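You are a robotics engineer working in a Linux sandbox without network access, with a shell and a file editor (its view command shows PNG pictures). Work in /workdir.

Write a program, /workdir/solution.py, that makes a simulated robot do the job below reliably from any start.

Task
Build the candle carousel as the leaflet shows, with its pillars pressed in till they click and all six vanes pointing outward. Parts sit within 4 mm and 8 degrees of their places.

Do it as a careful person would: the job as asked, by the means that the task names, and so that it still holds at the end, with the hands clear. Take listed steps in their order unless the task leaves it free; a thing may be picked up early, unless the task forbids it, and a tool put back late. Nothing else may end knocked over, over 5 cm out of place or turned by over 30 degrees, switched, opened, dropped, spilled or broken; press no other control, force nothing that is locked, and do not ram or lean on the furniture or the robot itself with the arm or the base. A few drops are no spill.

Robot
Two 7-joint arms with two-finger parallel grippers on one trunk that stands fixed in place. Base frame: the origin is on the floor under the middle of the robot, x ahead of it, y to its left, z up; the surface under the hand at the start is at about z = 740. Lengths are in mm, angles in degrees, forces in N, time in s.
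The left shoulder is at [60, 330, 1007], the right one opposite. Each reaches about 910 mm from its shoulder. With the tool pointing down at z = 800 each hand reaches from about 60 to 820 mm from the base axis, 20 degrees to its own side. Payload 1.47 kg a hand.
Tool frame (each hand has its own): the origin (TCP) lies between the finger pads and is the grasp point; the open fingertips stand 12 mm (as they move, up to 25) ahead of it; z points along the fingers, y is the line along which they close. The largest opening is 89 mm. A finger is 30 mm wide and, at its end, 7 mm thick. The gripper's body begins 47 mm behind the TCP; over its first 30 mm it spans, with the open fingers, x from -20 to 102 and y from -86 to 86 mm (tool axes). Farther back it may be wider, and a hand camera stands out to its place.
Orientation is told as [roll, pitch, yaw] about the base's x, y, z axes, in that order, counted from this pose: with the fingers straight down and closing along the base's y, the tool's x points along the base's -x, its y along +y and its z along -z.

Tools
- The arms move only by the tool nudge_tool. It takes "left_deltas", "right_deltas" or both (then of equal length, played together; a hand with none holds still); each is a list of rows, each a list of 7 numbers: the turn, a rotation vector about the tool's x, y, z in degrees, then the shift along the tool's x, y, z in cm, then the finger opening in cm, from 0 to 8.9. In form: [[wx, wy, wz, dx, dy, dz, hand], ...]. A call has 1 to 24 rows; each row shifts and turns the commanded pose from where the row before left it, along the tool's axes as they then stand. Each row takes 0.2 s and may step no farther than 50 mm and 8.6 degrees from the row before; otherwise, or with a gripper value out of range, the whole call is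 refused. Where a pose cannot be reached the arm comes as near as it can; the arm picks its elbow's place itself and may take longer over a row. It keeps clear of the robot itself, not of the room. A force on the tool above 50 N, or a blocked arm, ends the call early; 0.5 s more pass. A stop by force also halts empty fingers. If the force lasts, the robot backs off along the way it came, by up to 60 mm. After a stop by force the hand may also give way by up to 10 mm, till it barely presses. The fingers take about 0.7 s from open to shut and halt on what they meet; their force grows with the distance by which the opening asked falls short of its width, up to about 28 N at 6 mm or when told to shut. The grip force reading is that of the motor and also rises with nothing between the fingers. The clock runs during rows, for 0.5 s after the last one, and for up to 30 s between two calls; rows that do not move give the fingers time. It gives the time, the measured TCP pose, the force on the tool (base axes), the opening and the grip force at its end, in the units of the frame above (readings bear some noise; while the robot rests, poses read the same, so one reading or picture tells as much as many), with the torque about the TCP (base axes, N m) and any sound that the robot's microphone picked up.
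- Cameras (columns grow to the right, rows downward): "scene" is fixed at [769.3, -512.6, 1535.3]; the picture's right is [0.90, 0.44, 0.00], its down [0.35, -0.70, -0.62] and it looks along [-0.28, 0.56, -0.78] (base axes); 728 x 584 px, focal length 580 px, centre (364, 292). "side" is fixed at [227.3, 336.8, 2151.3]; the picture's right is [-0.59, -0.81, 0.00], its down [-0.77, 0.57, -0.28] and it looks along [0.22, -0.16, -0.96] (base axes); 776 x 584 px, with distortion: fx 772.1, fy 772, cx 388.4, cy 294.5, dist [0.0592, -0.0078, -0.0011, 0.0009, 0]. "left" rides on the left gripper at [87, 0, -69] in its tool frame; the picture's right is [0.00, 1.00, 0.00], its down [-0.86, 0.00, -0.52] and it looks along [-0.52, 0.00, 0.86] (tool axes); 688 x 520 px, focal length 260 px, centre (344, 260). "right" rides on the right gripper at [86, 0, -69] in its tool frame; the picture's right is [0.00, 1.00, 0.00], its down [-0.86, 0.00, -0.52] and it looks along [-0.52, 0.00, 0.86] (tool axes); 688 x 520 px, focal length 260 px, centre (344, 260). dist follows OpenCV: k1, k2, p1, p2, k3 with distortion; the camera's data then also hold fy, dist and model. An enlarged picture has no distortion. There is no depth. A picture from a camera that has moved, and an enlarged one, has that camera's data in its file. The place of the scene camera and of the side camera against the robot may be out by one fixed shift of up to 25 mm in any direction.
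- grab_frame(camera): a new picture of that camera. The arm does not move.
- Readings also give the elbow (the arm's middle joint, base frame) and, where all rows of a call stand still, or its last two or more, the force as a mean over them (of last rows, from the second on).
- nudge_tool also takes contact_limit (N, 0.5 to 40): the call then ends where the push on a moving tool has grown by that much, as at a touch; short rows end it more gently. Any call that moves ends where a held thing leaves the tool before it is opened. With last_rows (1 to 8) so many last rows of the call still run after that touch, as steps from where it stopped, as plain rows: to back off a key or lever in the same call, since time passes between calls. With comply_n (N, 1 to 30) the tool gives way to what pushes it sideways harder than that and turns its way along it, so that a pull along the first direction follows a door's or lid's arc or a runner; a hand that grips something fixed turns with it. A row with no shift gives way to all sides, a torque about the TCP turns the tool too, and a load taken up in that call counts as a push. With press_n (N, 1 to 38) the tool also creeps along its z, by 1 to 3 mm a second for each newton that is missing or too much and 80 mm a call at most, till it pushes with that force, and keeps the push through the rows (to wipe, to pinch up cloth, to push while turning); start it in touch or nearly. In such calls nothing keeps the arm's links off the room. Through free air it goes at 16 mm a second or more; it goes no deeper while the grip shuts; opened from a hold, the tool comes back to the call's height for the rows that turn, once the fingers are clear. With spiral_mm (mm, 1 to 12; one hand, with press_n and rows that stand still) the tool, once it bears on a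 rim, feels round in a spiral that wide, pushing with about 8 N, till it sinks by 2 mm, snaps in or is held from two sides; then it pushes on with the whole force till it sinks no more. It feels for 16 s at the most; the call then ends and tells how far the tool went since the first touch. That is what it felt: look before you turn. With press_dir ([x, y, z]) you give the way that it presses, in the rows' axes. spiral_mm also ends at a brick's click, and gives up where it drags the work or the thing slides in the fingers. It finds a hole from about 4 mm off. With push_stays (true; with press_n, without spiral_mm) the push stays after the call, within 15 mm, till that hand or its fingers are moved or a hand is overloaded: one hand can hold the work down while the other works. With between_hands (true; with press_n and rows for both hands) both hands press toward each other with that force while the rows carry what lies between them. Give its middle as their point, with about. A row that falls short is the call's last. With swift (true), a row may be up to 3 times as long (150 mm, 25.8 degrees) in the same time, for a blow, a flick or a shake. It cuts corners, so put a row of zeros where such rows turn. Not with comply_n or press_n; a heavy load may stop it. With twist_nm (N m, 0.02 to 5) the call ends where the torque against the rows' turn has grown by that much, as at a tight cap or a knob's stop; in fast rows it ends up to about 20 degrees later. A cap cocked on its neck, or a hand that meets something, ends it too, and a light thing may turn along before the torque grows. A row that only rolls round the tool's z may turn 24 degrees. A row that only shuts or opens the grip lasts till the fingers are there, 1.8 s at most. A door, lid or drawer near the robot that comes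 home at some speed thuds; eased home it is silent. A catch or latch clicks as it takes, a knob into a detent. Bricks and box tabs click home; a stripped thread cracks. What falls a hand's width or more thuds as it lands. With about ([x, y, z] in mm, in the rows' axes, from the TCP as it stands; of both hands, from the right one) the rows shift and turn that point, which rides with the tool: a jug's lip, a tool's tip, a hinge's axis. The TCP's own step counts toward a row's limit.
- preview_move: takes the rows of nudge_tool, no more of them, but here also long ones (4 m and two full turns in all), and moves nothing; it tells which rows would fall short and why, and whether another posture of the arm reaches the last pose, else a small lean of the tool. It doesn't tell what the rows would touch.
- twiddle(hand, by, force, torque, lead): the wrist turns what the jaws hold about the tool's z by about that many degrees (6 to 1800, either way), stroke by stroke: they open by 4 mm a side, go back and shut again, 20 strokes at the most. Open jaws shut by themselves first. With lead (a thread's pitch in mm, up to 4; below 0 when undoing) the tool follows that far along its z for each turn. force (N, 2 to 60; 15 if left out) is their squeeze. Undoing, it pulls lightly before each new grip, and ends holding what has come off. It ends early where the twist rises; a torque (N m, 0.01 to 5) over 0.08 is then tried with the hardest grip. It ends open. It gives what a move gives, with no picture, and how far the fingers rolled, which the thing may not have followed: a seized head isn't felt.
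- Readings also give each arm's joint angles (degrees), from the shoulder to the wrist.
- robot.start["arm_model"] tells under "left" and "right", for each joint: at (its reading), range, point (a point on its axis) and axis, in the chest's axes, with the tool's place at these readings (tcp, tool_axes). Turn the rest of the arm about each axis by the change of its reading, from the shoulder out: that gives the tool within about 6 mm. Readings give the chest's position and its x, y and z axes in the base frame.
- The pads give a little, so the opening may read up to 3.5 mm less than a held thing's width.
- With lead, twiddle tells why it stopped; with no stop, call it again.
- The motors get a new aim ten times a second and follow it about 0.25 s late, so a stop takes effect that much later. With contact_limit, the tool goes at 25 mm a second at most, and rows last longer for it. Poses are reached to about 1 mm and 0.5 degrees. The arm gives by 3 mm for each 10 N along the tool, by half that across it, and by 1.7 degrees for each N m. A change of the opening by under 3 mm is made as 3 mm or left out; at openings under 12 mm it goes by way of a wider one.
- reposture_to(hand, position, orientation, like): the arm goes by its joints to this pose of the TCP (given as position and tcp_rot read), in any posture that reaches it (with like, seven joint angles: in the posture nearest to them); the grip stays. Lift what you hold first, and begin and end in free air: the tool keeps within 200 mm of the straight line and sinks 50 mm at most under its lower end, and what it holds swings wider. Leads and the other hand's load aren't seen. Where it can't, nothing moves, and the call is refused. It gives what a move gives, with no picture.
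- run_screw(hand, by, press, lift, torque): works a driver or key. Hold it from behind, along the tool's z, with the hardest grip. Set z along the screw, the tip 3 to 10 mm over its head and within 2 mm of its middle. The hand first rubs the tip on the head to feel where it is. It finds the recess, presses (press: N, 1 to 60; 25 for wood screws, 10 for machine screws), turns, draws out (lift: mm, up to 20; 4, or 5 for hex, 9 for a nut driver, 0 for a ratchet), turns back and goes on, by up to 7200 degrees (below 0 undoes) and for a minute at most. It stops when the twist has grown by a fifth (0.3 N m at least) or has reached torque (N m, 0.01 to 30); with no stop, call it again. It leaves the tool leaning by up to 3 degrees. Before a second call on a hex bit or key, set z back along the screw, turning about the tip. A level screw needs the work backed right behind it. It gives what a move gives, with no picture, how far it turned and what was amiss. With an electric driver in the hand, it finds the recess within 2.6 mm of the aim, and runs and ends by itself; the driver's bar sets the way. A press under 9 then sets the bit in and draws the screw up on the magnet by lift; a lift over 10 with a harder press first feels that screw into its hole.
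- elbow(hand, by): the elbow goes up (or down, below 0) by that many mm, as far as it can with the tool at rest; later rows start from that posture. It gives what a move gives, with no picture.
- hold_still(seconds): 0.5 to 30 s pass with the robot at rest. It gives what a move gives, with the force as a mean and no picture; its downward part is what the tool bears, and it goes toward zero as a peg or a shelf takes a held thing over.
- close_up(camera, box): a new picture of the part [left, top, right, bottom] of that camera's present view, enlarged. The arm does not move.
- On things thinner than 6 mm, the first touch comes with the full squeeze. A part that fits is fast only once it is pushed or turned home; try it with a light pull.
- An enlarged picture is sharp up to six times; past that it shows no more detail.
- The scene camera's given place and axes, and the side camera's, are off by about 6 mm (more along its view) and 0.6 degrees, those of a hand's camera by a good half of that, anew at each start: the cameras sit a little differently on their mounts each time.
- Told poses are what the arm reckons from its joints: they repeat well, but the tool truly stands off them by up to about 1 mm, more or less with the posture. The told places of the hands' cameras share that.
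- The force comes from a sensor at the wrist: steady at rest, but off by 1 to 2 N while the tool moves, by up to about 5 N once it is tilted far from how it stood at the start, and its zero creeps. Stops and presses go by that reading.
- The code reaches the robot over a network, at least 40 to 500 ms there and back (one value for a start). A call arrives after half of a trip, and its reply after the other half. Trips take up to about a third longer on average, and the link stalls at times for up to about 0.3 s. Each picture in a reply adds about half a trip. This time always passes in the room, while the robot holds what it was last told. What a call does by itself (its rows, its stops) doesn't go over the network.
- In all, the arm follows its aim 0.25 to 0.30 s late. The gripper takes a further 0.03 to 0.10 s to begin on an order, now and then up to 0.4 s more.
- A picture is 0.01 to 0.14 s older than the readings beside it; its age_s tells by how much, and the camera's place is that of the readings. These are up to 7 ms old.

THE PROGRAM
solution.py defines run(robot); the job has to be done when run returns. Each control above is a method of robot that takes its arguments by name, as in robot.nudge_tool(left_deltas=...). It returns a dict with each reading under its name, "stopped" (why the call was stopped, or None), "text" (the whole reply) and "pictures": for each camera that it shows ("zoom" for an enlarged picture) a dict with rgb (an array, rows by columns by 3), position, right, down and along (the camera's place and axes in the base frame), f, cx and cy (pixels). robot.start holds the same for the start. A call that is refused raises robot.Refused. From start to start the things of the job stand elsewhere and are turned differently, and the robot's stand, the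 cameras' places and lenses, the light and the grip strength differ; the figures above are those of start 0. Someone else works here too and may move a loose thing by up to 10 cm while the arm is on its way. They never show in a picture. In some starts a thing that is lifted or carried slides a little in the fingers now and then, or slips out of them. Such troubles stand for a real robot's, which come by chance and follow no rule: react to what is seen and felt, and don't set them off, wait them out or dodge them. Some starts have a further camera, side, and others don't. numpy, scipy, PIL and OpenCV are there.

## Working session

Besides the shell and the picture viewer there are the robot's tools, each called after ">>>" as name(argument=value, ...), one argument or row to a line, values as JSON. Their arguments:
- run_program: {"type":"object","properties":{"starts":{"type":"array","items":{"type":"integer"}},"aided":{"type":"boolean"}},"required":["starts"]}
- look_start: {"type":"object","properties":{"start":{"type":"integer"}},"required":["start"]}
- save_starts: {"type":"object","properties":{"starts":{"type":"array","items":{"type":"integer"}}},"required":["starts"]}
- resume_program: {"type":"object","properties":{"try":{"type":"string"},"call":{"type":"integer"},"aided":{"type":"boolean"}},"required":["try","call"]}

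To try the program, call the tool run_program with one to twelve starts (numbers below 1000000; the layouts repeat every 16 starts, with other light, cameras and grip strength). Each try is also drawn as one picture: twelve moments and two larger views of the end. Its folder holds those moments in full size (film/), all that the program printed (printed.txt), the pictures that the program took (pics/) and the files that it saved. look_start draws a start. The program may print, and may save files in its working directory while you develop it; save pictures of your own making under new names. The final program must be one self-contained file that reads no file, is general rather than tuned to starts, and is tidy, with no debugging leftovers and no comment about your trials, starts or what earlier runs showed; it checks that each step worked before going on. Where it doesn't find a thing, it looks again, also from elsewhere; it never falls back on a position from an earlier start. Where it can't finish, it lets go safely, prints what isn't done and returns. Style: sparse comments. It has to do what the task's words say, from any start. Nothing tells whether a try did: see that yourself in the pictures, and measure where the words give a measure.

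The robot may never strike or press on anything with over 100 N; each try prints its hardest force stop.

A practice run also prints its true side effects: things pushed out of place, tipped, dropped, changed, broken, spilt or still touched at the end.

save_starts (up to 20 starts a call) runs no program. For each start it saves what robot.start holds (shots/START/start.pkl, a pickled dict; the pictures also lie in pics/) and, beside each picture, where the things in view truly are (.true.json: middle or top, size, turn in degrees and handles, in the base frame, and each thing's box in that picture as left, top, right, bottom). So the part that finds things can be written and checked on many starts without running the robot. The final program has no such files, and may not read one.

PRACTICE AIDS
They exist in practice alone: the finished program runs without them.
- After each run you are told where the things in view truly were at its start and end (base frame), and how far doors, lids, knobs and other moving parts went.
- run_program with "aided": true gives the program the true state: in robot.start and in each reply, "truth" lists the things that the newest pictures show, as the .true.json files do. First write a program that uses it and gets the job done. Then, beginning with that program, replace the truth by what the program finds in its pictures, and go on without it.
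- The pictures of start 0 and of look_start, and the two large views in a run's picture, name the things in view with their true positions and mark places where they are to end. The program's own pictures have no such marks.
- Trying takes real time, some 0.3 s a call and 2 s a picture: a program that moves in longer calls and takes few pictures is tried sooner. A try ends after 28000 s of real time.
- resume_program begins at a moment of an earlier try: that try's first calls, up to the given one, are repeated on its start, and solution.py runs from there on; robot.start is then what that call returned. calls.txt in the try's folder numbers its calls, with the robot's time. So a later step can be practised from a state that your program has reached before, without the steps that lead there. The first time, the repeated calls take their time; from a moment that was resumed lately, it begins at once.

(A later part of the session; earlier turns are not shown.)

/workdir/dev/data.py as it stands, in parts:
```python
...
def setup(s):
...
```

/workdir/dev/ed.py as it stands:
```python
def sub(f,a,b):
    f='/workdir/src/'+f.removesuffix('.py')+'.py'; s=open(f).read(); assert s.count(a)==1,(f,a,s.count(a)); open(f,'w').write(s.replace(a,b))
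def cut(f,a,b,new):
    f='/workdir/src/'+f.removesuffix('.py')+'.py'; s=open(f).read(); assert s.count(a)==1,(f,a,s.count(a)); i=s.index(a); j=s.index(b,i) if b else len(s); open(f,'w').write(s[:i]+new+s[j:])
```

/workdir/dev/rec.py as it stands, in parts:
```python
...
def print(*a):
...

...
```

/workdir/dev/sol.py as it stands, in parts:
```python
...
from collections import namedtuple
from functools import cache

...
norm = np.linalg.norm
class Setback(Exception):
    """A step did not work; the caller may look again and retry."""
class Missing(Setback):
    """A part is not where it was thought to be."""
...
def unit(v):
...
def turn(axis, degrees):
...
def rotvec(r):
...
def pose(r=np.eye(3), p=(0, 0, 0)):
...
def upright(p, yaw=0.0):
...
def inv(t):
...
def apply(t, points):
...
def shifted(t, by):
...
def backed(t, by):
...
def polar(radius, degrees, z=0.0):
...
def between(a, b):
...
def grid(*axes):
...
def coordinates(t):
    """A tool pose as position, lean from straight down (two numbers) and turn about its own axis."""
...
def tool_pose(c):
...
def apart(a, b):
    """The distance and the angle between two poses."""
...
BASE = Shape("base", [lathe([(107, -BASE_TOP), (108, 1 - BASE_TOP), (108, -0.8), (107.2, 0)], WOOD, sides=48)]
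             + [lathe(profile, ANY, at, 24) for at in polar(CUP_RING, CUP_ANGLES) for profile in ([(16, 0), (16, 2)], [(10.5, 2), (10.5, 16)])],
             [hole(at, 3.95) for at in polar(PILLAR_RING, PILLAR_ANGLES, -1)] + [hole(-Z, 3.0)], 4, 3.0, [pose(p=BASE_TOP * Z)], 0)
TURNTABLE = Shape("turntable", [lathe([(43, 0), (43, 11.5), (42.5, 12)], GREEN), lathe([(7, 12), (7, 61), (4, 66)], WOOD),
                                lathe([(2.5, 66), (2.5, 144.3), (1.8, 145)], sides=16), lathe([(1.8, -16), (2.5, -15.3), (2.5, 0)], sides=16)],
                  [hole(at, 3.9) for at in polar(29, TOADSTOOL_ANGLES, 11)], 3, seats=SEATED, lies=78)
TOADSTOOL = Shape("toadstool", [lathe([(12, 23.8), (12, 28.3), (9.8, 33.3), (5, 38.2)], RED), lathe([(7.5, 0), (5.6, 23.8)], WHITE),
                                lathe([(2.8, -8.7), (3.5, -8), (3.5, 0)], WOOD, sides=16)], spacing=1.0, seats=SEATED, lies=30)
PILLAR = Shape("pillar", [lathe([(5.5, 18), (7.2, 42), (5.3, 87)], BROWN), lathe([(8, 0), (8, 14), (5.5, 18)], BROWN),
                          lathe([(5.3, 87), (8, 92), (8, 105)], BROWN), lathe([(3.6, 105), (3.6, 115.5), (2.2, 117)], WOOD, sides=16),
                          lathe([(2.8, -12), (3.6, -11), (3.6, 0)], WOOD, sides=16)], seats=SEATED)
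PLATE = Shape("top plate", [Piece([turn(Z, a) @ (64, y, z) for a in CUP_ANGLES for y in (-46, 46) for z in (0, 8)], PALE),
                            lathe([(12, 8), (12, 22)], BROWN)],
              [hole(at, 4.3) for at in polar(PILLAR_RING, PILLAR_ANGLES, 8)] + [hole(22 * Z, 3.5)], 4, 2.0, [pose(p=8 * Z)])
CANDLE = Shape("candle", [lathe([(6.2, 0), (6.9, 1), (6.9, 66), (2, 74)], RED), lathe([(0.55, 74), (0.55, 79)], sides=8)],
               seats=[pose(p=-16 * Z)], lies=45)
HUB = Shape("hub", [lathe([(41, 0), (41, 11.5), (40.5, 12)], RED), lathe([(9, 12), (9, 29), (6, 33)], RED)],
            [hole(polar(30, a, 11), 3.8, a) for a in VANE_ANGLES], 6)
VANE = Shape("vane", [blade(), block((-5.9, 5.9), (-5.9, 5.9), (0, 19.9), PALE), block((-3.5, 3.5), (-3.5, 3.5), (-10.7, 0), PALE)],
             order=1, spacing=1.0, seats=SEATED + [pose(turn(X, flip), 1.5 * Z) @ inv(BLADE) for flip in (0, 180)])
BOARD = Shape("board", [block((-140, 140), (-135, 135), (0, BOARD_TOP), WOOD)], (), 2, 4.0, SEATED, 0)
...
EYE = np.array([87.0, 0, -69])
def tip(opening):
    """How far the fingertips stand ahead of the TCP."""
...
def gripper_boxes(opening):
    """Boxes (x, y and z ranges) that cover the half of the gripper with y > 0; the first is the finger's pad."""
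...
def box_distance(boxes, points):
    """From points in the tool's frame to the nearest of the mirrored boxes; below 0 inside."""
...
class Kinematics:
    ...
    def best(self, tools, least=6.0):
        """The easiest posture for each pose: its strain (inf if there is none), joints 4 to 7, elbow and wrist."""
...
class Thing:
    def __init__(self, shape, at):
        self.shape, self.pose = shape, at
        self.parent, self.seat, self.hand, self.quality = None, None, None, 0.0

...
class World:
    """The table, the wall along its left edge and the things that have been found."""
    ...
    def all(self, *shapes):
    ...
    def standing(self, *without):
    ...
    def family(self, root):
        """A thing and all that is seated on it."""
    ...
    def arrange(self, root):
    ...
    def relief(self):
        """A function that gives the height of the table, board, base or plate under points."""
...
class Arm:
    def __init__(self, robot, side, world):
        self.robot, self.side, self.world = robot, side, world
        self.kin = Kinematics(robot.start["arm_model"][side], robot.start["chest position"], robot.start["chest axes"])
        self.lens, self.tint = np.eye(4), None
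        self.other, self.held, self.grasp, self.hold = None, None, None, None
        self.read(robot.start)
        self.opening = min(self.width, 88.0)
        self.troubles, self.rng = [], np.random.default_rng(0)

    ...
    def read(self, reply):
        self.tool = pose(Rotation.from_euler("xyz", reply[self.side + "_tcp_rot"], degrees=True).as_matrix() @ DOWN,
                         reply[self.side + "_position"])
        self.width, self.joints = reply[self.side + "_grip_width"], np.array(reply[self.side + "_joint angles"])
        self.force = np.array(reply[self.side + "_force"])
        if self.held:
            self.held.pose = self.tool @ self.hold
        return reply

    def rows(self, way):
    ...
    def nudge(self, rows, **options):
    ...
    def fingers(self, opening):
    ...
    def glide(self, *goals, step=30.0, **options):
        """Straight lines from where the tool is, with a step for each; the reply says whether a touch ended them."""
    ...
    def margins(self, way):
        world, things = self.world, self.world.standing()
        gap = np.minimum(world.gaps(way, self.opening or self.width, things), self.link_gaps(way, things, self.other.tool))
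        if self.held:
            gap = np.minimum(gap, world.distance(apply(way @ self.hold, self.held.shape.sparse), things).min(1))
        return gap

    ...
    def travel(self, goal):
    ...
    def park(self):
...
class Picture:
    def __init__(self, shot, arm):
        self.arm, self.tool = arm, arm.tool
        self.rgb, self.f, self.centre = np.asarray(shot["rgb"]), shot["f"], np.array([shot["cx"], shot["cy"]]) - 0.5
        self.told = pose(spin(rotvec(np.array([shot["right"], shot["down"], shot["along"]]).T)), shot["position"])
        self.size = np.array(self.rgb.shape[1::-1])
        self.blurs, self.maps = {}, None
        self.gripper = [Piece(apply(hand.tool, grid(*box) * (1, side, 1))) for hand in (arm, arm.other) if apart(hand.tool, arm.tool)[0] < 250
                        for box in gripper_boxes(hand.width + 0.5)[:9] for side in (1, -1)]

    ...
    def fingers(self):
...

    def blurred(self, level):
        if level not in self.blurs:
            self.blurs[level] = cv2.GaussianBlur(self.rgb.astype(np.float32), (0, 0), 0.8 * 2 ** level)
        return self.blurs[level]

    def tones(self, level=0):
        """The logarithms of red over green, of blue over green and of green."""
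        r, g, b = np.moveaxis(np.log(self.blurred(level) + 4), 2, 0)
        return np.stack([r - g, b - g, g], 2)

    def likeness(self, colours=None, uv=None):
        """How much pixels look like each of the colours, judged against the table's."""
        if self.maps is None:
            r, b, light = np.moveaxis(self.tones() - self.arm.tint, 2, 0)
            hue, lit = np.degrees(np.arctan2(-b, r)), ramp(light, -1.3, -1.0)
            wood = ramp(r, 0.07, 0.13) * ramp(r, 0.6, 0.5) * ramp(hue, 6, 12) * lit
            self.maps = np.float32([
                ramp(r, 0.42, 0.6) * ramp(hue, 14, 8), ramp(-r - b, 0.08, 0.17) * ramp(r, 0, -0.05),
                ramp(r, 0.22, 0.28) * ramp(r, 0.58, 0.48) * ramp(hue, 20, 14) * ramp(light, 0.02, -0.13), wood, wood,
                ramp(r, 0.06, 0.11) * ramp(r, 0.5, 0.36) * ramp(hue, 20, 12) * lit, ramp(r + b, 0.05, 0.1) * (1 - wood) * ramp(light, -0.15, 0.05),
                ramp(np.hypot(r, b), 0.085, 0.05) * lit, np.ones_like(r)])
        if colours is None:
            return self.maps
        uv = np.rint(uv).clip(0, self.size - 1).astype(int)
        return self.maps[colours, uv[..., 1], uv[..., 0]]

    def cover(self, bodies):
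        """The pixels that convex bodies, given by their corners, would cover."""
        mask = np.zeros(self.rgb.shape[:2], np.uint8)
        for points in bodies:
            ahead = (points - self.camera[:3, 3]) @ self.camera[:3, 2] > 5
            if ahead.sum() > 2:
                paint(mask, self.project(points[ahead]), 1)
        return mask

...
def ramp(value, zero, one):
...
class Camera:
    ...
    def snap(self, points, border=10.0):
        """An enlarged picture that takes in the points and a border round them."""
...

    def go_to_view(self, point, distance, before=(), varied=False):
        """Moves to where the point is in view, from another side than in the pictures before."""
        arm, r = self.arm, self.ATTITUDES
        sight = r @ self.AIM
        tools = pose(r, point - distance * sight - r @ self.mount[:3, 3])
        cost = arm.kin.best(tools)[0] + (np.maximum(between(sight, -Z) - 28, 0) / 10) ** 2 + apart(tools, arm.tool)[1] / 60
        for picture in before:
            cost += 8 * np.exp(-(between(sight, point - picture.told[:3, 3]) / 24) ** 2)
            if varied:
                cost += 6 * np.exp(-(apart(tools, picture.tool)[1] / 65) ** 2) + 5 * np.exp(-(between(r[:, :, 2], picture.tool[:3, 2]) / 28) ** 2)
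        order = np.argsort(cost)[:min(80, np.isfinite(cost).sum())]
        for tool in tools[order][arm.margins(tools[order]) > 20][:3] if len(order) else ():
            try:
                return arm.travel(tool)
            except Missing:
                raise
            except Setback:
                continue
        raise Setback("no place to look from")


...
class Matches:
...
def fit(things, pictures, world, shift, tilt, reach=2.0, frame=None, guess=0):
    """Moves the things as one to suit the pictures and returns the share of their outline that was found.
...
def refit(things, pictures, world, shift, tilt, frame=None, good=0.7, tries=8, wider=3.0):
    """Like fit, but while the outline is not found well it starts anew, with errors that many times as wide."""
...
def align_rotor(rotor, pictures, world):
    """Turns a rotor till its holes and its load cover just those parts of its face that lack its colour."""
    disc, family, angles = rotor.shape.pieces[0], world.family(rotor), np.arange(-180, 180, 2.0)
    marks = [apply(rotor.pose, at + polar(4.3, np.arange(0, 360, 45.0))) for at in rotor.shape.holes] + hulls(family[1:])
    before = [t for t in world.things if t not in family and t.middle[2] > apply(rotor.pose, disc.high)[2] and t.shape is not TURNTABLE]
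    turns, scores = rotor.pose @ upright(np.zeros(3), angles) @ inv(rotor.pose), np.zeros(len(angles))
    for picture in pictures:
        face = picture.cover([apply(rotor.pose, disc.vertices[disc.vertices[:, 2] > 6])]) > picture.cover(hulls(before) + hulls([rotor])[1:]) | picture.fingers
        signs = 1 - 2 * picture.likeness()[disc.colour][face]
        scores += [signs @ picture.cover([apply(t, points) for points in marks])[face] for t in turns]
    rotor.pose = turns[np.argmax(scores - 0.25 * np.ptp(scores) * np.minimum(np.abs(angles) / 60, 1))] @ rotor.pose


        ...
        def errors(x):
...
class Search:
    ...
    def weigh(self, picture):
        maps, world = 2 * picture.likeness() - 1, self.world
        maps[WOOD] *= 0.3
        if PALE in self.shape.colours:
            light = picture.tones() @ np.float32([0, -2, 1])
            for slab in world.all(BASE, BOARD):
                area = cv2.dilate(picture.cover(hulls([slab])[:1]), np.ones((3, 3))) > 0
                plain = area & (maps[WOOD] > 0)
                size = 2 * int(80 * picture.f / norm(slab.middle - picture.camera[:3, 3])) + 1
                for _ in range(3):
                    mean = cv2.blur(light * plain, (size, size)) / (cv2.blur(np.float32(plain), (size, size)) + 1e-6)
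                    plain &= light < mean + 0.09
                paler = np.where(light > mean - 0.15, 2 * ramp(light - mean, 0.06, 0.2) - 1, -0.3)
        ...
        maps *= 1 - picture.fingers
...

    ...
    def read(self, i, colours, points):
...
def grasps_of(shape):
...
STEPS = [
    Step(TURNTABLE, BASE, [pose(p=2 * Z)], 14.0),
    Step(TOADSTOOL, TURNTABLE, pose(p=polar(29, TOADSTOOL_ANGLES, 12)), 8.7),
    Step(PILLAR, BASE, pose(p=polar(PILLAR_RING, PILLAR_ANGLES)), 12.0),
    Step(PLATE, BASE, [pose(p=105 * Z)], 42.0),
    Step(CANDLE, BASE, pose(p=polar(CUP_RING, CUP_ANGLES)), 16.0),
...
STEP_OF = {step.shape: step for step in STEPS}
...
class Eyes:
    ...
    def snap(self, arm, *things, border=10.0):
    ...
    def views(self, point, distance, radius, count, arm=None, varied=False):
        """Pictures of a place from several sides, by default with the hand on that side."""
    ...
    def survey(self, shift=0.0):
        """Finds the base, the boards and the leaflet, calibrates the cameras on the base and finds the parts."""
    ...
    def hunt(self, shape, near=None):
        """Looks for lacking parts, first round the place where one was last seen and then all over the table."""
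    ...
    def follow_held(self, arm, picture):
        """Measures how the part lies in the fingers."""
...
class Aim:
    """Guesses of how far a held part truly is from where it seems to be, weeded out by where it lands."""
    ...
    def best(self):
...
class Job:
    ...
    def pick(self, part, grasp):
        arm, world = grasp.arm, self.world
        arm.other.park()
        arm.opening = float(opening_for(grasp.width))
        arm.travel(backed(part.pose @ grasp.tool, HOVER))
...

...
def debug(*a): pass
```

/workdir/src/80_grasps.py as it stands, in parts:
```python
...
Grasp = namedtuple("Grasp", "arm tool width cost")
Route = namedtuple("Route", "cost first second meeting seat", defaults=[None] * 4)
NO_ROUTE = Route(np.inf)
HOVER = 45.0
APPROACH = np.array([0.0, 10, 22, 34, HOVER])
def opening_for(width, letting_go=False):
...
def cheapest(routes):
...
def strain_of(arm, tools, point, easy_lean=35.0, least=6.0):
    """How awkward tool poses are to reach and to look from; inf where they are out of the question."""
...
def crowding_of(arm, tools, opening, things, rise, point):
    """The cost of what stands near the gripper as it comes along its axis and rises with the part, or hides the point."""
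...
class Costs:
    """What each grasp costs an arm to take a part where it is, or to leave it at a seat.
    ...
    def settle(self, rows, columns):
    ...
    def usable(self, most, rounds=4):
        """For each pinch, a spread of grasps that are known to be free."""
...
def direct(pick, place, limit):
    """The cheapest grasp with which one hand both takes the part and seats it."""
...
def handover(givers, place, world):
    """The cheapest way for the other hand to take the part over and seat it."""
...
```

```bash
cd /workdir/dev && export OPENBLAS_NUM_THREADS=1 && cat t7.py data.py | head -90; cat > m1.py <<'E'
import resource,time
def rss(t): print(t,resource.getrusage(0).ru_maxrss//1024,'MB',round(time.process_time(),1),flush=True)
rss('start')
from data import *
rss('import')
R,w,arms,pics=setup(9); rss('pics %d'%len(pics))
for s in (TURNTABLE,TOADSTOOL,PILLAR,PLATE,CANDLE,HUB,VANE): grasps_of(s); rss(s.name)
Aim(Z).best(); rss('aim')
E
python m1.py
```

```text
from data import *
import sys
from multiprocessing import Pool
def one(s):
    cv2.setNumThreads(1)
    R,w,arms,pics=full(s); line='%d'%s; ims=[]
    L,Rb=sorted(w.all(BOARD),key=lambda t:-t.middle[1])
    for p in pics:
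        if p.tag!='cal': register(p,w.all(BASE,BOARD),w)
    for sh,n,b,side in ((PLATE,1,L,'left'),(TURNTABLE,1,L,'left'),(HUB,1,L,'left'),(CANDLE,4,L,'left'),(TOADSTOOL,3,L,'left'),(PILLAR,4,Rb,'right'),(VANE,6,Rb,'right')):
        ps=[p for p in pics if p.arm.side==side and p.tag!='cal']; t0=time.time()
        f=Search(sh,ps,w).find(n,b.middle[:2],300)
        line+=' | %s %d %.1fs'%(NAME[sh][:4],len(f),time.time()-t0)
        tr=T(R,NAME[sh])
        for t in f:
            line+=' %d'%(t.quality*100)
            if tr:
                k=min(tr,key=lambda k:norm(k['centre']-t.middle)); e=norm(k['centre']-t.middle); dt=between(t.pose[:3,2],Z)-k['tilt']
                if (e>3 or abs(dt)>5) and not (sh is CANDLE and e>40): line+='(e%.0f t%.0f/%d)'%(e,between(t.pose[:3,2],Z),k['tilt'])
    pickle.dump([(t.shape.name,t.pose) for t in w.things],open('found%d.pkl'%s,'wb'))
    for side in ('left','right'):
        p=[p for p in pics if p.arm.side==side and p.tag=='survey'][0]; ims.append(draw(p,w.things[4:],w,1.4))
    cv2.imwrite('../v/f%d.png'%s,hcat(ims))
    return line
if __name__=='__main__':
    with Pool(2) as P:
        for l in P.imap(one,[int(a) for a in sys.argv[1:]] or range(16)): print(l,flush=True)
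import pickle,glob,sys,time
sys.path.insert(0,'/workdir/dev')
from sol import *
import sol
from dv import hcat,vcat
np.set_printoptions(suppress=True,precision=2,linewidth=170)
def rundir(s): return sorted(glob.glob(f'/workdir/runs/009_start{s}')+glob.glob(f'/workdir/runs/01[12]_start{s}'))[-1]
def load(d):
    if isinstance(d,int): d=rundir(d)
    R=pickle.load(open(d+'/rec.pkl','rb'))
    class Rb: start=R['start']
    w=World(); arms={s:Arm(Rb,s,w) for s in('left','right')}
    arms['left'].other,arms['right'].other=arms['right'],arms['left']
    files=sorted((f for f in glob.glob(d+'/pics/*.png') if not f.split('/')[-1].startswith('000')),key=lambda f:int(f.split('/')[-1].split('_')[0]))
    pics=[]
    for e,f in zip(R['shots'],files):
        a=arms[e['side']]; a.tool,a.width=e['tool'],e['width']
        p=Picture(dict(e['shot'],rgb=cv2.imread(f)[...,::-1].copy()),a); p.tag=e['tag']; p.file=f; p.entry=e; pics.append(p)
    return R,w,arms,pics
def draw(p,things,w,k=1,box=None,reach=None):
    im=p.rgb[...,::-1].copy(); o=np.zeros(2)
    if box is not None:
        uv=p.project(box); lo=np.maximum(uv.min(0)-12,0).astype(int); hi=(uv.max(0)+12).astype(int); im=im[lo[1]:max(hi[1],lo[1]+2),lo[0]:max(hi[0],lo[0]+2)]; o=lo
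        if im.size==0: return np.zeros((5,5,3),'u1')
        if k>20: k=k/max(im.shape[:2])
    im=cv2.resize(im,None,fx=k,fy=k,interpolation=cv2.INTER_CUBIC)
    for t in things:
        rows,rim=outline(t,p,[x for x in w.things if x is not t],400)
        for uv,r in zip((p.project(apply(t.pose,t.shape.edges[rows,0]))-o+.5)*k-.5,rim):
            cv2.circle(im,tuple((uv*16).astype(int).tolist()),10,(255,255,0) if r else (255,0,255),-1,cv2.LINE_AA,4)
    return im
def T(R,name): return [t for t in R['start']['truth'] if name in t['name']]
def setup(s):
    R,w,arms,pics=load(s); x=pickle.load(open('/workdir/dev/cal.pkl','rb'))[s]
    for p in pics:
        if p.tag=='wide': p.arm.tint=table_tones(p)
    for a,o in zip(arms.values(),(x[4:10],x[10:16])): a.lens=pose(spin(o[3:]),o[:3])
    w.things.append(Thing(BASE,upright(x[:3],x[3]))); w.low,w.high=Plan(pics,740).bounds()
    return R,w,arms,pics
def rect(p,frame,xr,yr,res=0.5):
    g=grid(np.arange(xr[0],xr[1],res),np.arange(yr[0],yr[1],res),[0]); n=len(np.arange(xr[0],xr[1],res))
    return sample(p.rgb[...,::-1].copy(),p.project(apply(frame,g)).reshape(n,-1,2))
def full(s):
    R,w,arms,pics=setup(s)
    for sh,p in zip((BOARD,BOARD,LEAFLET),pickle.load(open('/workdir/dev/slabs.pkl','rb'))[s]): w.things.append(Thing(sh,p))
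    return R,w,arms,pics
NAME={PLATE:'plate',TURNTABLE:'turntable',HUB:'hub',PILLAR:'pillar',CANDLE:'candle',TOADSTOOL:'toadstool',VANE:'vane'}
def centre(t):
    v=apply(t.pose,t.shape.corners); return (v.min(0)+v.max(0))/2
start 10 MB 0.0
import 104 MB 0.7
pics 18 469 MB 1.9
turntable 513 MB 2.1
toadstool 513 MB 2.2
pillar 513 MB 2.4
top plate 513 MB 2.5
candle 526 MB 2.6
hub 526 MB 2.7
vane 546 MB 3.0
aim 561 MB 3.1
```

```bash
cd /workdir && cp -r src src_016 && cat > src/90_job.py <<'E'


# ---------------------------------------------------------------- putting a part in

class Aim:
    """Guesses of how far a held part truly is from where it seems to be, weeded out by where it lands."""
    COUNT = 3000

    def __init__(self, sight, rng):
        self.rng, self.weights = rng, np.ones(self.COUNT)
        self.errors = rng.normal(size=(self.COUNT, 3)) * 0.8 + rng.normal(size=(self.COUNT, 1)) * sight
        self.errors *= rng.choice((1, 1, 2.2), (self.COUNT, 1))

    def missed(self, offset, sunk):
        off = norm((self.errors + offset)[:, :2], axis=1)
        expected = self.errors[:, 2] + 1.2 * np.maximum(2.8 - off, 0)
        self.weights *= (0.05 + ramp(off, 0.7, 1.6)) * (0.02 + np.exp(-0.5 * ((sunk - expected) / 0.7) ** 2))
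        self.errors += self.rng.normal(size=self.errors.shape) * 0.15

    def best(self):
        offsets = grid(*[np.arange(-5, 5.1, 0.5)] * 2, [0])
        return max(offsets, key=lambda offset: np.exp(-0.5 * np.sum((offset + self.errors)[:, :2] ** 2, 1)) @ self.weights)


class Insertion:
    """Puts the part that a hand holds into a seat, by sight and then by feel."""

    def __init__(self, arm, eyes, parent, seat):
        self.arm, self.eyes, self.parent, self.seat = arm, eyes, parent, seat
        self.part, self.shape, self.depth = arm.held, arm.held.shape, STEP_OF[arm.held.shape].depth
        self.sight = unit(apply(self.tool_at(0), EYE) - (parent.pose @ seat)[:3, 3])

    def tool_at(self, height, offset=np.zeros(3)):
        at = self.parent.pose @ self.seat @ pose(p=height * Z)
        if self.shape is HUB or self.shape is PLATE and height > self.depth / 2:
            spindle = apply(self.arm.world.all(TURNTABLE)[0].pose, 145 * Z)
            offset = offset + (spindle - at[:3, 3]) * (1, 1, 0)
        return shifted(at @ inv(self.arm.hold), offset)

    def height(self):
        return (inv(self.parent.pose @ self.seat) @ self.part.pose)[2, 3]

    def rise_to(self, height):
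        self.arm.glide(shifted(self.arm.tool, (height - self.height()) * Z), step=4)

    def look(self, from_the_side=False):
        arm, eyes = self.arm, self.eyes
        pictures = [eyes.snap(arm, self.part, *(arm.world.family(self.parent) if self.parent.shape is BASE else [self.parent]))]
        eyes.expect_carousel(arm, pictures)
        if from_the_side or not eyes.follow_held(arm, pictures):
            if not eyes.follow_held(arm, pictures + eyes.side_view(arm, pictures)):
                raise Setback("the %s was not made out in the hand" % self.shape.name)

    def approach(self):
        """Comes in high, as the part may have slid down in the fingers; a wide part stops where it hides nothing."""
        arm, peek = self.arm, {PLATE: 65, HUB: 45}.get(self.shape, 0)
        hovers = np.array([self.tool_at(self.depth + 14 + 24 * share, -unit(self.sight * (1, 1, 0)) * peek * share) for share in (1, 0.6, 0.3, 0)])
        gaps = arm.margins(hovers)
        fine = np.isfinite(arm.kin.best(hovers, 15)[0]) & (gaps >= min(gaps[-1] - 1, 6))
        arm.travel(hovers[fine.argmax() if fine.any() else -1])
        end_on = between(self.sight, Z) < 24 and not peek
        self.look(end_on)
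        arm.glide(self.tool_at(self.depth + 14), step=5, contact_limit=5.0)
        if not peek and not end_on:
            self.look()

    def peck(self, attempts):
        """Lowers the part gently, a little aside each time that it lands on the rim; says whether it went in."""
        arm, aim, offset = self.arm, Aim(self.sight, self.arm.rng), np.zeros(3)
        above, rim = self.depth, 12.0 if self.shape is PLATE else self.depth
        for attempt in range(attempts):
            arm.glide(self.tool_at(above + 4, offset), step=4, contact_limit=5.0)
            arm.settle()
            way = [self.tool_at(h, offset) for h in (above + 2.5, above - 4, min(above - 4, rim + 3), -5)]
            arm.glide(*way, step=(1.5, 1, 2.5, 1), contact_limit=3.0)
            above = rim if self.height() < rim + 8 else self.depth
            landed = self.part.pose[:3, 3] - (self.tool_at(self.depth) @ arm.hold)[:3, 3], above - self.height()
            debug("down", attempt, True, self.height(), arm.force, offset, landed[0])
            if 1.5 < self.height() < above - 1:
                arm.glide(shifted(arm.tool, -(self.height() + 5) * Z), step=0.7, contact_limit=9.0)
                debug("on", self.height(), arm.force)
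            if self.height() < 0.4 * rim:
                return True
            aim.missed(*landed)
            offset = aim.best()
            self.rise_to(max(above, self.height()) + 4)
        self.rise_to(self.depth + 14)
        return False

    def run(self):
        self.approach()
        if not self.peck(3):
            self.look(from_the_side=True)
            if not self.peck(5):
                raise Setback("the %s did not go in" % self.shape.name)


# ---------------------------------------------------------------- the job

class Job:
    def __init__(self, robot):
        self.robot, self.world = robot, World()
        self.arms = [Arm(robot, side, self.world) for side in ("left", "right")]
        self.arms[0].other, self.arms[1].other = self.arms[::-1]
        self.eyes = Eyes(self.arms, self.world)
        self.to_review, self.last_seen, self.setbacks = {PILLAR, VANE}, None, 0

    def free_seats(self, step):
        taken = [t.seat[:3, 3] for t in self.world.all(step.shape) if t.parent]
        return [seat for seat in step.seats if all(norm(seat[:3, 3] - at) > 15 for at in taken)]

    def loose(self, shape):
        return [t for t in self.world.all(shape) if not t.parent]

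    def plan(self, step):
        """The most awkward part goes first, while there is most room; easy parts take the awkward seats."""
        parent, seats, parts = self.world.all(step.parent)[0], self.free_seats(step), self.loose(step.shape)
        picks = {part: [Costs(arm, part) for arm in self.arms] for part in parts}
        places = [[Costs(arm, parts[0], parent.pose @ seat, step.depth + 14) for arm in self.arms] for seat in seats]
        strains = [min(20, *(costs.values.min() for costs in pair)) for pair in places]
        routes = {}
        for part in parts:
            best = NO_ROUTE
            for seat, pair, strain in zip(seats, places, strains):
                for pick, place in zip(picks[part], pair):
                    route = direct(pick, place, min(best.cost + 0.5 * strain, 25))
                    best = cheapest([best, route._replace(cost=route.cost - 0.5 * strain, seat=seat)])
            routes[part] = best
        for part in sorted(parts, key=lambda t: -routes[t].cost):
            if any(routes[t].cost < routes[part].cost and norm(t.middle - part.middle) < 55 for t in parts):
                continue
            for i in np.argsort(strains)[:3]:
                for pick, place in zip(picks[part], places[i][::-1]) if routes[part].cost > 13 else ():
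                    routes[part] = cheapest([routes[part], handover(pick.usable(30), place, self.world)._replace(seat=seats[i])])
                if routes[part].cost < 20:
                    break
            # Failing all else, the part is picked up anyhow and set down where there is room.
            routes[part] = cheapest([routes[part]] + [Route(25 + grasp.cost, grasp) for pick in picks[part] if routes[part].cost > 25 for grasp in pick.usable(10)])
            if routes[part].first:
                return part, routes[part]
        raise Setback("no way to grasp a %s" % step.shape.name)

    def close_on(self, arm, part, grasp):
        """Comes to the part along the fingers and shuts them on it."""
        goal = part.pose @ grasp.tool
        reply = arm.glide(backed(goal, 28), backed(goal, 7), goal, step=(5, 4, 1.2), contact_limit=4.0)
        short = norm(arm.tool[:3, 3] - goal[:3, 3])
        debug("close", bool(reply["stopped"]), short)
        if short > (2.5 if reply["stopped"] else 4):
            arm.glide(backed(arm.tool, HOVER - min(short, 30)), step=10)
            raise Setback("the fingers did not get round the %s" % part.shape.name)
        if reply["stopped"]:
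            arm.glide(backed(arm.tool, 1.5))
        opening = arm.opening
        arm.fingers(0)
        debug("width", arm.width, arm.force)
        if not -1.5 < arm.width - grasp.width < 3.5:
            arm.fingers(opening)
            arm.glide(backed(arm.tool, HOVER), step=10)
            raise Setback("the fingers did not shut well on the %s" % part.shape.name)
        off = inv(goal) @ arm.tool
        arm.hold = inv(grasp.tool @ pose(turn(Y, rotvec(off[:3, :3])[1]), off[:3, 3] * (1, 0, 1)))
        arm.held, arm.grasp, part.hand = part, grasp, arm

    def let_go(self, arm, back=HOVER):
        part, arm.held = arm.held, None
        if part.hand is arm:
            part.hand = None
        arm.fingers(opening_for(arm.grasp.width, True))
        arm.glide(backed(arm.tool, 16), backed(arm.tool, back), step=(4, 20))

    def pick(self, part, grasp):
        arm, world = grasp.arm, self.world
        arm.other.park()
        arm.opening = float(opening_for(grasp.width))
        arm.travel(backed(part.pose @ grasp.tool, HOVER))
        picture, before = self.eyes.snap(arm, part, border=30), part.pose
        quality = refit([part], [picture], world, (2, 2, 0.5), (1.2, 1.2, 3))
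        debug("pick", part.shape.name, quality, part.pose[:3, 3] - before[:3, 3], rotvec(part.pose[:3, :3] @ before[:3, :3].T))
        if quality < 0.5:
            raise Missing(part, "the %s is no longer where it was" % part.shape.name)
        for board in world.all(BOARD):
            fit([board], [picture], world, (1, 1, 0.1), (0.01, 0.01, 0.2), 2.0, pose(p=part.middle))
        if world.gaps(backed(part.pose @ grasp.tool, APPROACH), arm.opening, world.standing(part)).min() < -1:
            raise Setback("there is less room at the %s than it seemed" % part.shape.name)
        self.close_on(arm, part, grasp)
        arm.glide(shifted(arm.tool, 18 * Z), shifted(arm.tool, max(32, STEP_OF[part.shape].depth + 6) * Z), step=(4, 10))

    def pass_on(self, route):
        giver, taker = route.first.arm, route.second.arm
        part = giver.held
        giver.travel(route.meeting @ inv(giver.hold))
        self.eyes.follow_held(giver, [self.eyes.snap(giver, part, border=25)])
        taker.opening = float(opening_for(route.second.width))
        taker.travel(backed(part.pose @ route.second.tool, 110))
        giver.settle()
        taker.glide(backed(part.pose @ route.second.tool, HOVER), step=15)
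        try:
            before = part.pose
            quality = refit([part], [self.eyes.snap(taker, part)], self.world, 1.5, 2.5)
            debug("take", quality, part.pose[:3, 3] - before[:3, 3], rotvec(part.pose[:3, :3] @ before[:3, :3].T))
            if quality < 0.45:
                raise Setback("the %s was not made out in the other hand" % part.shape.name)
            self.close_on(taker, part, route.second)
        except Setback:
            taker.glide(backed(taker.tool, 70), step=15)
            raise
        self.let_go(giver, 110)
        taker.settle()

    def set_down(self, arm):
        part, pose_there = arm.held, resting_place(arm)
        debug("set down", None if pose_there is None else pose_there[:3, 3])
        if pose_there is None:
            raise Setback("no place to set the %s down" % part.shape.name)
        arm.other.park()
        arm.travel(shifted(pose_there @ inv(arm.hold), 35 * Z))
        arm.glide(shifted(arm.tool, -27 * Z), shifted(arm.tool, -40 * Z), step=(3, 1), contact_limit=3.0)
        self.let_go(arm)

    def deliver(self, step, planned):
        """Seats the part that a hand holds, by way of the other hand if that is better."""
        parent, seats = self.world.all(step.parent)[0], self.free_seats(step)
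        for passes in range(3):
            arm = next(arm for arm in self.arms if arm.held)
            own = NO_ROUTE if planned is None else seating(arm, parent, [planned])
            if own.cost > 9:
                own = cheapest([seating(arm, parent, seats)])
            debug("seating", arm.side, own.cost)
            if own.cost > 9 and passes < 2:
                held = [Grasp(arm, inv(arm.hold), arm.grasp.width, 0.0)]
                other = NO_ROUTE
                for seat in sorted(seats, key=lambda seat: seat is not planned)[:3]:
                    if other.cost > 14:
                        place = Costs(arm.other, arm.held, parent.pose @ seat, step.depth + 14)
                        other = cheapest([other, handover(held, place, self.world)._replace(seat=seat)])
                debug("handover", other.cost)
                if other.cost < own.cost:
                    self.pass_on(other)
                    planned = other.seat
                    continue
            if own.seat is None:
                self.set_down(arm)
                raise Setback("the %s has to be grasped in another way" % step.shape.name)
            return self.insert(arm, parent, own.seat)

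    def insert(self, arm, parent, seat):
        part, clicks = arm.held, arm.clicks
        arm.other.park()
        Insertion(arm, self.eyes, parent, seat).run()
        part.parent, part.seat, part.clicked = parent, seat, arm.clicks > clicks
        self.let_go(arm)
        self.world.arrange(parent)
        self.eyes.confirm([part], [self.eyes.snap(arm, part, parent)])

    def press(self, pillar):
        """Presses on the top of a pillar with shut fingers till it clicks."""
        top = apply(pillar.pose, PILLAR.corners[:, 2].max() * Z)
        arm, tool = pressing(self.arms, pillar, top)
        arm.other.park()
        arm.opening = 0.0
        arm.travel(shifted(tool, 25 * Z))
        self.eyes.expect_carousel(arm, [self.eyes.snap(arm, *self.world.family(self.eyes.base))])
        tool, clicks = shifted(tool, apply(pillar.pose, PILLAR.corners[:, 2].max() * Z) - top), arm.clicks
        touched = arm.glide(shifted(tool, 9 * Z), shifted(tool, -7 * Z), step=(4, 1), contact_limit=3.0)["stopped"]
        debug("touch", bool(touched), arm.tool[2, 3] - tool[2, 3])
        for push in (22.0, 38.0):
            if touched and arm.clicks == clicks:
                arm.nudge(arm.rows(np.array([arm.tool] * 9)), press_n=push, press_dir=(-arm.tool[2, :3]).tolist())
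                debug("press", push, arm.clicks - clicks, arm.tool[2, 3] - tool[2, 3], arm.force)
        bottomed = touched and arm.force[2] > 33 and arm.tool[2, 3] < tool[2, 3] + 2
        arm.glide(shifted(arm.tool, 35 * Z), step=8)
        # One that stands at its full depth under the hardest push twice over has clicked already.
        pillar.clicked = arm.clicks > clicks or bottomed and self.setbacks > 0
        if not pillar.clicked:
            self.eyes.confirm([pillar], [])
            raise Setback("a pillar did not click")

    def unclicked(self, step):
        return [t for t in self.world.all(PILLAR) if step.shape is PILLAR and t.parent and not t.clicked]

    def pending(self):
        return [step for step in STEPS if self.free_seats(step) or self.unclicked(step) or step.shape in self.to_review]

    def advance(self, step):
        """Does the next thing that the step still needs."""
        world, eyes, holder = self.world, self.eyes, next((arm for arm in self.arms if arm.held), None)
        if not eyes.calibrated:
            eyes.survey(25.0 * (self.setbacks % 3))
        elif holder and self.setbacks % 4 == 3:
            self.set_down(holder)
            raise Setback("the %s is to be grasped afresh" % step.shape.name)
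        elif holder:
            self.deliver(step, None)
        elif self.free_seats(step):
            if self.last_seen is not None:
                near, self.last_seen = self.last_seen, None
                eyes.hunt(step.shape, [near, near])
            if self.setbacks == 5:
                eyes.survey(25.0)
            if not self.loose(step.shape):
                eyes.hunt(step.shape)
            if not self.loose(step.shape):
                raise Setback("a %s was not found" % step.shape.name)
            part, route = self.plan(step)
            debug("PLAN", step.shape.name, route.first.arm.side, route.cost, route.first.width, coordinates(part.pose @ route.first.tool).round(), bool(route.second))
            self.pick(part, route.first)
            self.deliver(step, route.seat)
        elif self.unclicked(step):
            self.press(self.unclicked(step)[0])
        else:
            eyes.confirm(eyes.in_the_open(), eyes.views(eyes.base.middle + 70 * Z, 330, 130, 3))
            self.to_review.remove(step.shape)

    def note(self, trouble):
        """Forgets what a setback has shown to be wrong, and steers later tries away from where it came about."""
        print("Setback:", trouble)
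        self.setbacks += 1
        for arm in self.arms:
            arm.troubles.append(arm.tool)
        if isinstance(trouble, Missing):
            self.last_seen = trouble.part.middle
            self.world.things = [t for t in self.world.things if t not in self.world.family(trouble.part)]

    def build(self):
        for _ in range(70):
            if not self.pending() or self.setbacks > 9:
                break
            try:
                self.advance(self.pending()[0])
            except (Setback, self.robot.Refused) as trouble:
                self.note(trouble)
            else:
                self.setbacks = 0
                for arm in self.arms:
                    arm.troubles = []

    def finish(self):
        """Sets down what is still held, takes the hands clear and says how the job stands."""
        for arm in sorted(self.arms, key=lambda arm: not arm.held):
            for _ in range(3):
                try:
                    if arm.held:
                        self.set_down(arm)
                    arm.park()
                except (Setback, self.robot.Refused) as trouble:
                    print("Setback:", trouble)
        for step in self.pending():
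            print("Not done: %s (%d not in place, %d not clicked)" % (step.shape.name, len(self.free_seats(step)), len(self.unclicked(step))))
        if not self.pending():
            print("The carousel is built.")
E
python - <<'E'
import sys; sys.path.insert(0,'dev')
from ed import *
sub('10_geom','from functools import cache','from functools import cache, lru_cache')
sub('40_world','self.parent, self.seat, self.hand, self.quality = None, None, None, 0.0','self.parent, self.seat, self.hand, self.quality, self.clicked = None, None, None, 0.0, False')
sub('50_arm','''        self.other, self.held, self.grasp, self.hold = None, None, None, None
''','''        self.other, self.held, self.grasp, self.hold, self.clicks = None, None, None, None, 0
''')
sub('50_arm','''        self.force = np.array(reply[self.side + "_force"])
''','''        self.force = np.array(reply[self.side + "_force"])
        self.clicks += any(word in str(reply.get("heard")) for word in ("snap", "click"))
''')
sub('50_arm','world, things = self.world, self.world.standing()','world, things = self.world, [t for t in self.world.things if t is not self.held]')
sub('60_picture','''        self.blurs, self.maps = {}, None
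''','')
cut('60_picture','    def blurred(','    def tones(','''    @lru_cache(20)
    def blurred(self, level):
        return cv2.GaussianBlur(self.rgb.astype(np.float32), (0, 0), 0.8 * 2 ** level)

''')
cut('60_picture','    def likeness(','    def cover(','''    @lru_cache(10)
    def colour_maps(self):
        """How much each pixel looks like each of the colours, judged against the table's."""
        r, b, light = np.moveaxis(self.tones() - np.float32(self.arm.tint), 2, 0)
        hue, lit = np.degrees(np.arctan2(-b, r)), ramp(light, -1.3, -1.0)
        wood = ramp(r, 0.07, 0.13) * ramp(r, 0.6, 0.5) * ramp(hue, 6, 12) * lit
        red = ramp(r, 0.42, 0.6) * ramp(hue, 14, 8)
        green = ramp(-r - b, 0.08, 0.17) * ramp(r, 0, -0.05)
        brown = ramp(r, 0.22, 0.28) * ramp(r, 0.58, 0.48) * ramp(hue, 20, 14) * ramp(light, 0.02, -0.13)
        white = ramp(r, 0.06, 0.11) * ramp(r, 0.5, 0.36) * ramp(hue, 20, 12) * lit
        paper = ramp(r + b, 0.05, 0.1) * (1 - wood) * ramp(light, -0.15, 0.05)
        table = ramp(np.hypot(r, b), 0.085, 0.05) * lit
        return np.float16([red, green, brown, wood, wood, white, paper, table, np.ones_like(r)])

    def likeness(self, colours, uv):
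        uv = np.rint(uv).clip(0, self.size - 1).astype(int)
        return np.float32(self.colour_maps()[colours, uv[..., 1], uv[..., 0]])

''')
sub('70_fit','signs = 1 - 2 * picture.likeness()[disc.colour][face]','signs = 1 - 2 * np.float32(picture.colour_maps()[disc.colour][face])')
sub('75_search','maps, world = 2 * picture.likeness() - 1, self.world','maps, world = 2 * np.float32(picture.colour_maps()) - 1, self.world')
cut('60_picture','    def go_to_view(',None,'''    def go_to_view(self, point, distance, before=(), varied=False, slants=(0, 28)):
        """Moves to where the point is in view, from another side than in the pictures before."""
        arm, r = self.arm, self.ATTITUDES
        sight = r @ self.AIM
        tools, slant = pose(r, point - distance * sight - r @ self.mount[:3, 3]), between(sight, -Z)
        cost = arm.kin.best(tools)[0] + ((slant - slant.clip(*slants)) / 10) ** 2 + apart(tools, arm.tool)[1] / 60
        for picture in before:
            cost += 8 * np.exp(-(between(sight, point - picture.told[:3, 3]) / 24) ** 2)
            if varied:
                cost += 6 * np.exp(-(apart(tools, picture.tool)[1] / 65) ** 2) + 5 * np.exp(-(between(r[:, :, 2], picture.tool[:3, 2]) / 28) ** 2)
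        shares = np.linspace(0.1, 0.85, 16)
        line = point - sight[:, None] * (distance * (1 - shares))[:, None]
        gap = np.minimum(arm.world.distance(line, arm.world.standing()), box_distance(gripper_boxes(arm.other.width), apply(inv(arm.other.tool), line)))
        cost += 6 * ramp((gap / shares).min(1), 20, 0)
        order = np.argsort(cost)[:min(120, np.isfinite(cost).sum())]
        for tool in tools[order][arm.margins(tools[order]) > 20][:3] if len(order) else ():
            try:
                return arm.travel(tool)
            except Missing:
                raise
            except Setback:
                continue
        raise Setback("no place to look from")
''')
s=open('src/80_grasps.py').read()+'''

def seating(arm, parent, seats):
    """The cheapest of the seats for the part as it is held, turned about its axis as its shape allows."""
    shape = arm.held.shape
    twists = upright(np.zeros(3), np.arange(0, 360, {VANE: 360, PLATE: 90}.get(shape, 7.5)))
    options = (np.array(seats)[:, None] @ twists).reshape(-1, 4, 4)
    tools, middles = parent.pose @ options @ inv(arm.hold), apply(parent.pose @ options, shape.middle)
    cost, opening = strain_of(arm, tools, middles), opening_for(arm.grasp.width, True)
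    for some in np.split(np.arange(len(tools)), len(seats)):
        ok = some[np.isfinite(cost[some])]
        if len(ok):
            cost[ok] += crowding_of(arm, tools[ok], opening, arm.world.standing(), STEP_OF[shape].depth + 14, middles[ok[0]])
    return Route(cost.min(), seat=options[cost.argmin()])


def pressing(arms, part, top):
    """The arm and the tool pose that best put shut fingertips on the top of a part."""
    tools = tool_pose([[*top, *polar(lean, a)[:2], yaw] for lean in (0, 8, 15) for a in range(0, 360, 45 if lean else 360) for yaw in range(0, 360, 20)])
    tools, options = backed(tools, tip(0)), []
    for arm in arms:
        distance, angle = apart(tools, arm.tool)
        cost = strain_of(arm, tools, top) + (between(tools[:, :3, 2], -Z) / 9) ** 2 + distance / 200 + angle / 90
        some = np.argsort(cost)[:25]
        cost = cost[some] + crowding_of(arm, tools[some], 2.0, arm.world.standing(part), 25.0, top)
        options.append((cost.min(), arm, tools[some[cost.argmin()]]))
    cost, arm, tool = min(options, key=lambda option: option[0])
    if np.isinf(cost):
        raise Setback("no way to press on the %s" % part.shape.name)
    return arm, tool


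def resting_place(arm):
    """A pose for the held part on a free patch of the table or a board, best lying with its top toward the shoulder."""
    world, shape = arm.world, arm.held.shape
    twists = upright(np.zeros(3), np.arange(0, 360, 360 if shape is VANE else 5))
    rests = (np.array(shape.lying)[:, None] @ twists).reshape(-1, 4, 4)
    as_held = pose(arm.held.pose[:3, :3])
    rests = np.r_[rests[np.argsort(between((rests @ inv(arm.hold))[:, :3, 2], -Z))[:3]], [shifted(as_held, -apply(as_held, shape.corners)[:, 2].min() * Z)]]
    rests = shifted(rests, -apply(rests, shape.middle) * (1, 1, 0))
    spots = grid(np.arange(world.low[0], 850, 25), np.arange(world.low[1], world.high[1], 25), [0])
    rings = spots[:, None] + polar(shape.radius + 15, np.arange(0, 360, 30.0))
    floor = world.relief()(rings)
    spots[:, 2] = floor.max(1)
    level = (np.ptp(floor, axis=1) < 1) & np.all((rings[..., :2] > world.low + 25) & (rings[..., :2] < world.high), (1, 2))
    room = np.min([norm((spots - t.middle)[:, :2], axis=1) - t.shape.radius for t in world.standing() if t.shape is not BOARD], 0) - shape.radius
    awkward = np.where(level & (room > 5), 4 * np.exp(-np.abs(room) / 50) + (norm(spots - (450, 0.4 * arm.kin.shoulder[1], world.table), axis=1) / 250) ** 2, np.inf)
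    spot, yaw, rest = grid(np.argsort(awkward)[:20], range(0, 360, 20), range(len(rests))).astype(int).T
    poses = upright(spots[spot], yaw) @ rests[rest]
    tools, middles = poses @ inv(arm.hold), apply(poses, shape.middle)
    cost = awkward[spot] + strain_of(arm, tools, middles) + 8 * (rest == len(rests) - 1) + 2 * (1 - np.sum(poses[:, :3, 2] * unit(arm.kin.shoulder - middles), 1))
    for i in np.argsort(cost)[:min(150, np.isfinite(cost).sum())]:
        if crowding_of(arm, tools[i, None], opening_for(arm.grasp.width, True), world.standing(), 35.0, middles[i])[0] < 12:
            return poses[i]
    raise Setback("no place to set the %s down" % shape.name)
'''
open('src/80_grasps.py','w').write(s)
cut('90_job','    def set_down(','        arm.other.park()\n        arm.travel(shifted(pose_there','''    def set_down(self, arm):
        pose_there = resting_place(arm)
        debug("set down", pose_there[:3, 3])
''')
E
git -C /workdir status 2>/dev/null | head -1
```

```text
(no output)
```

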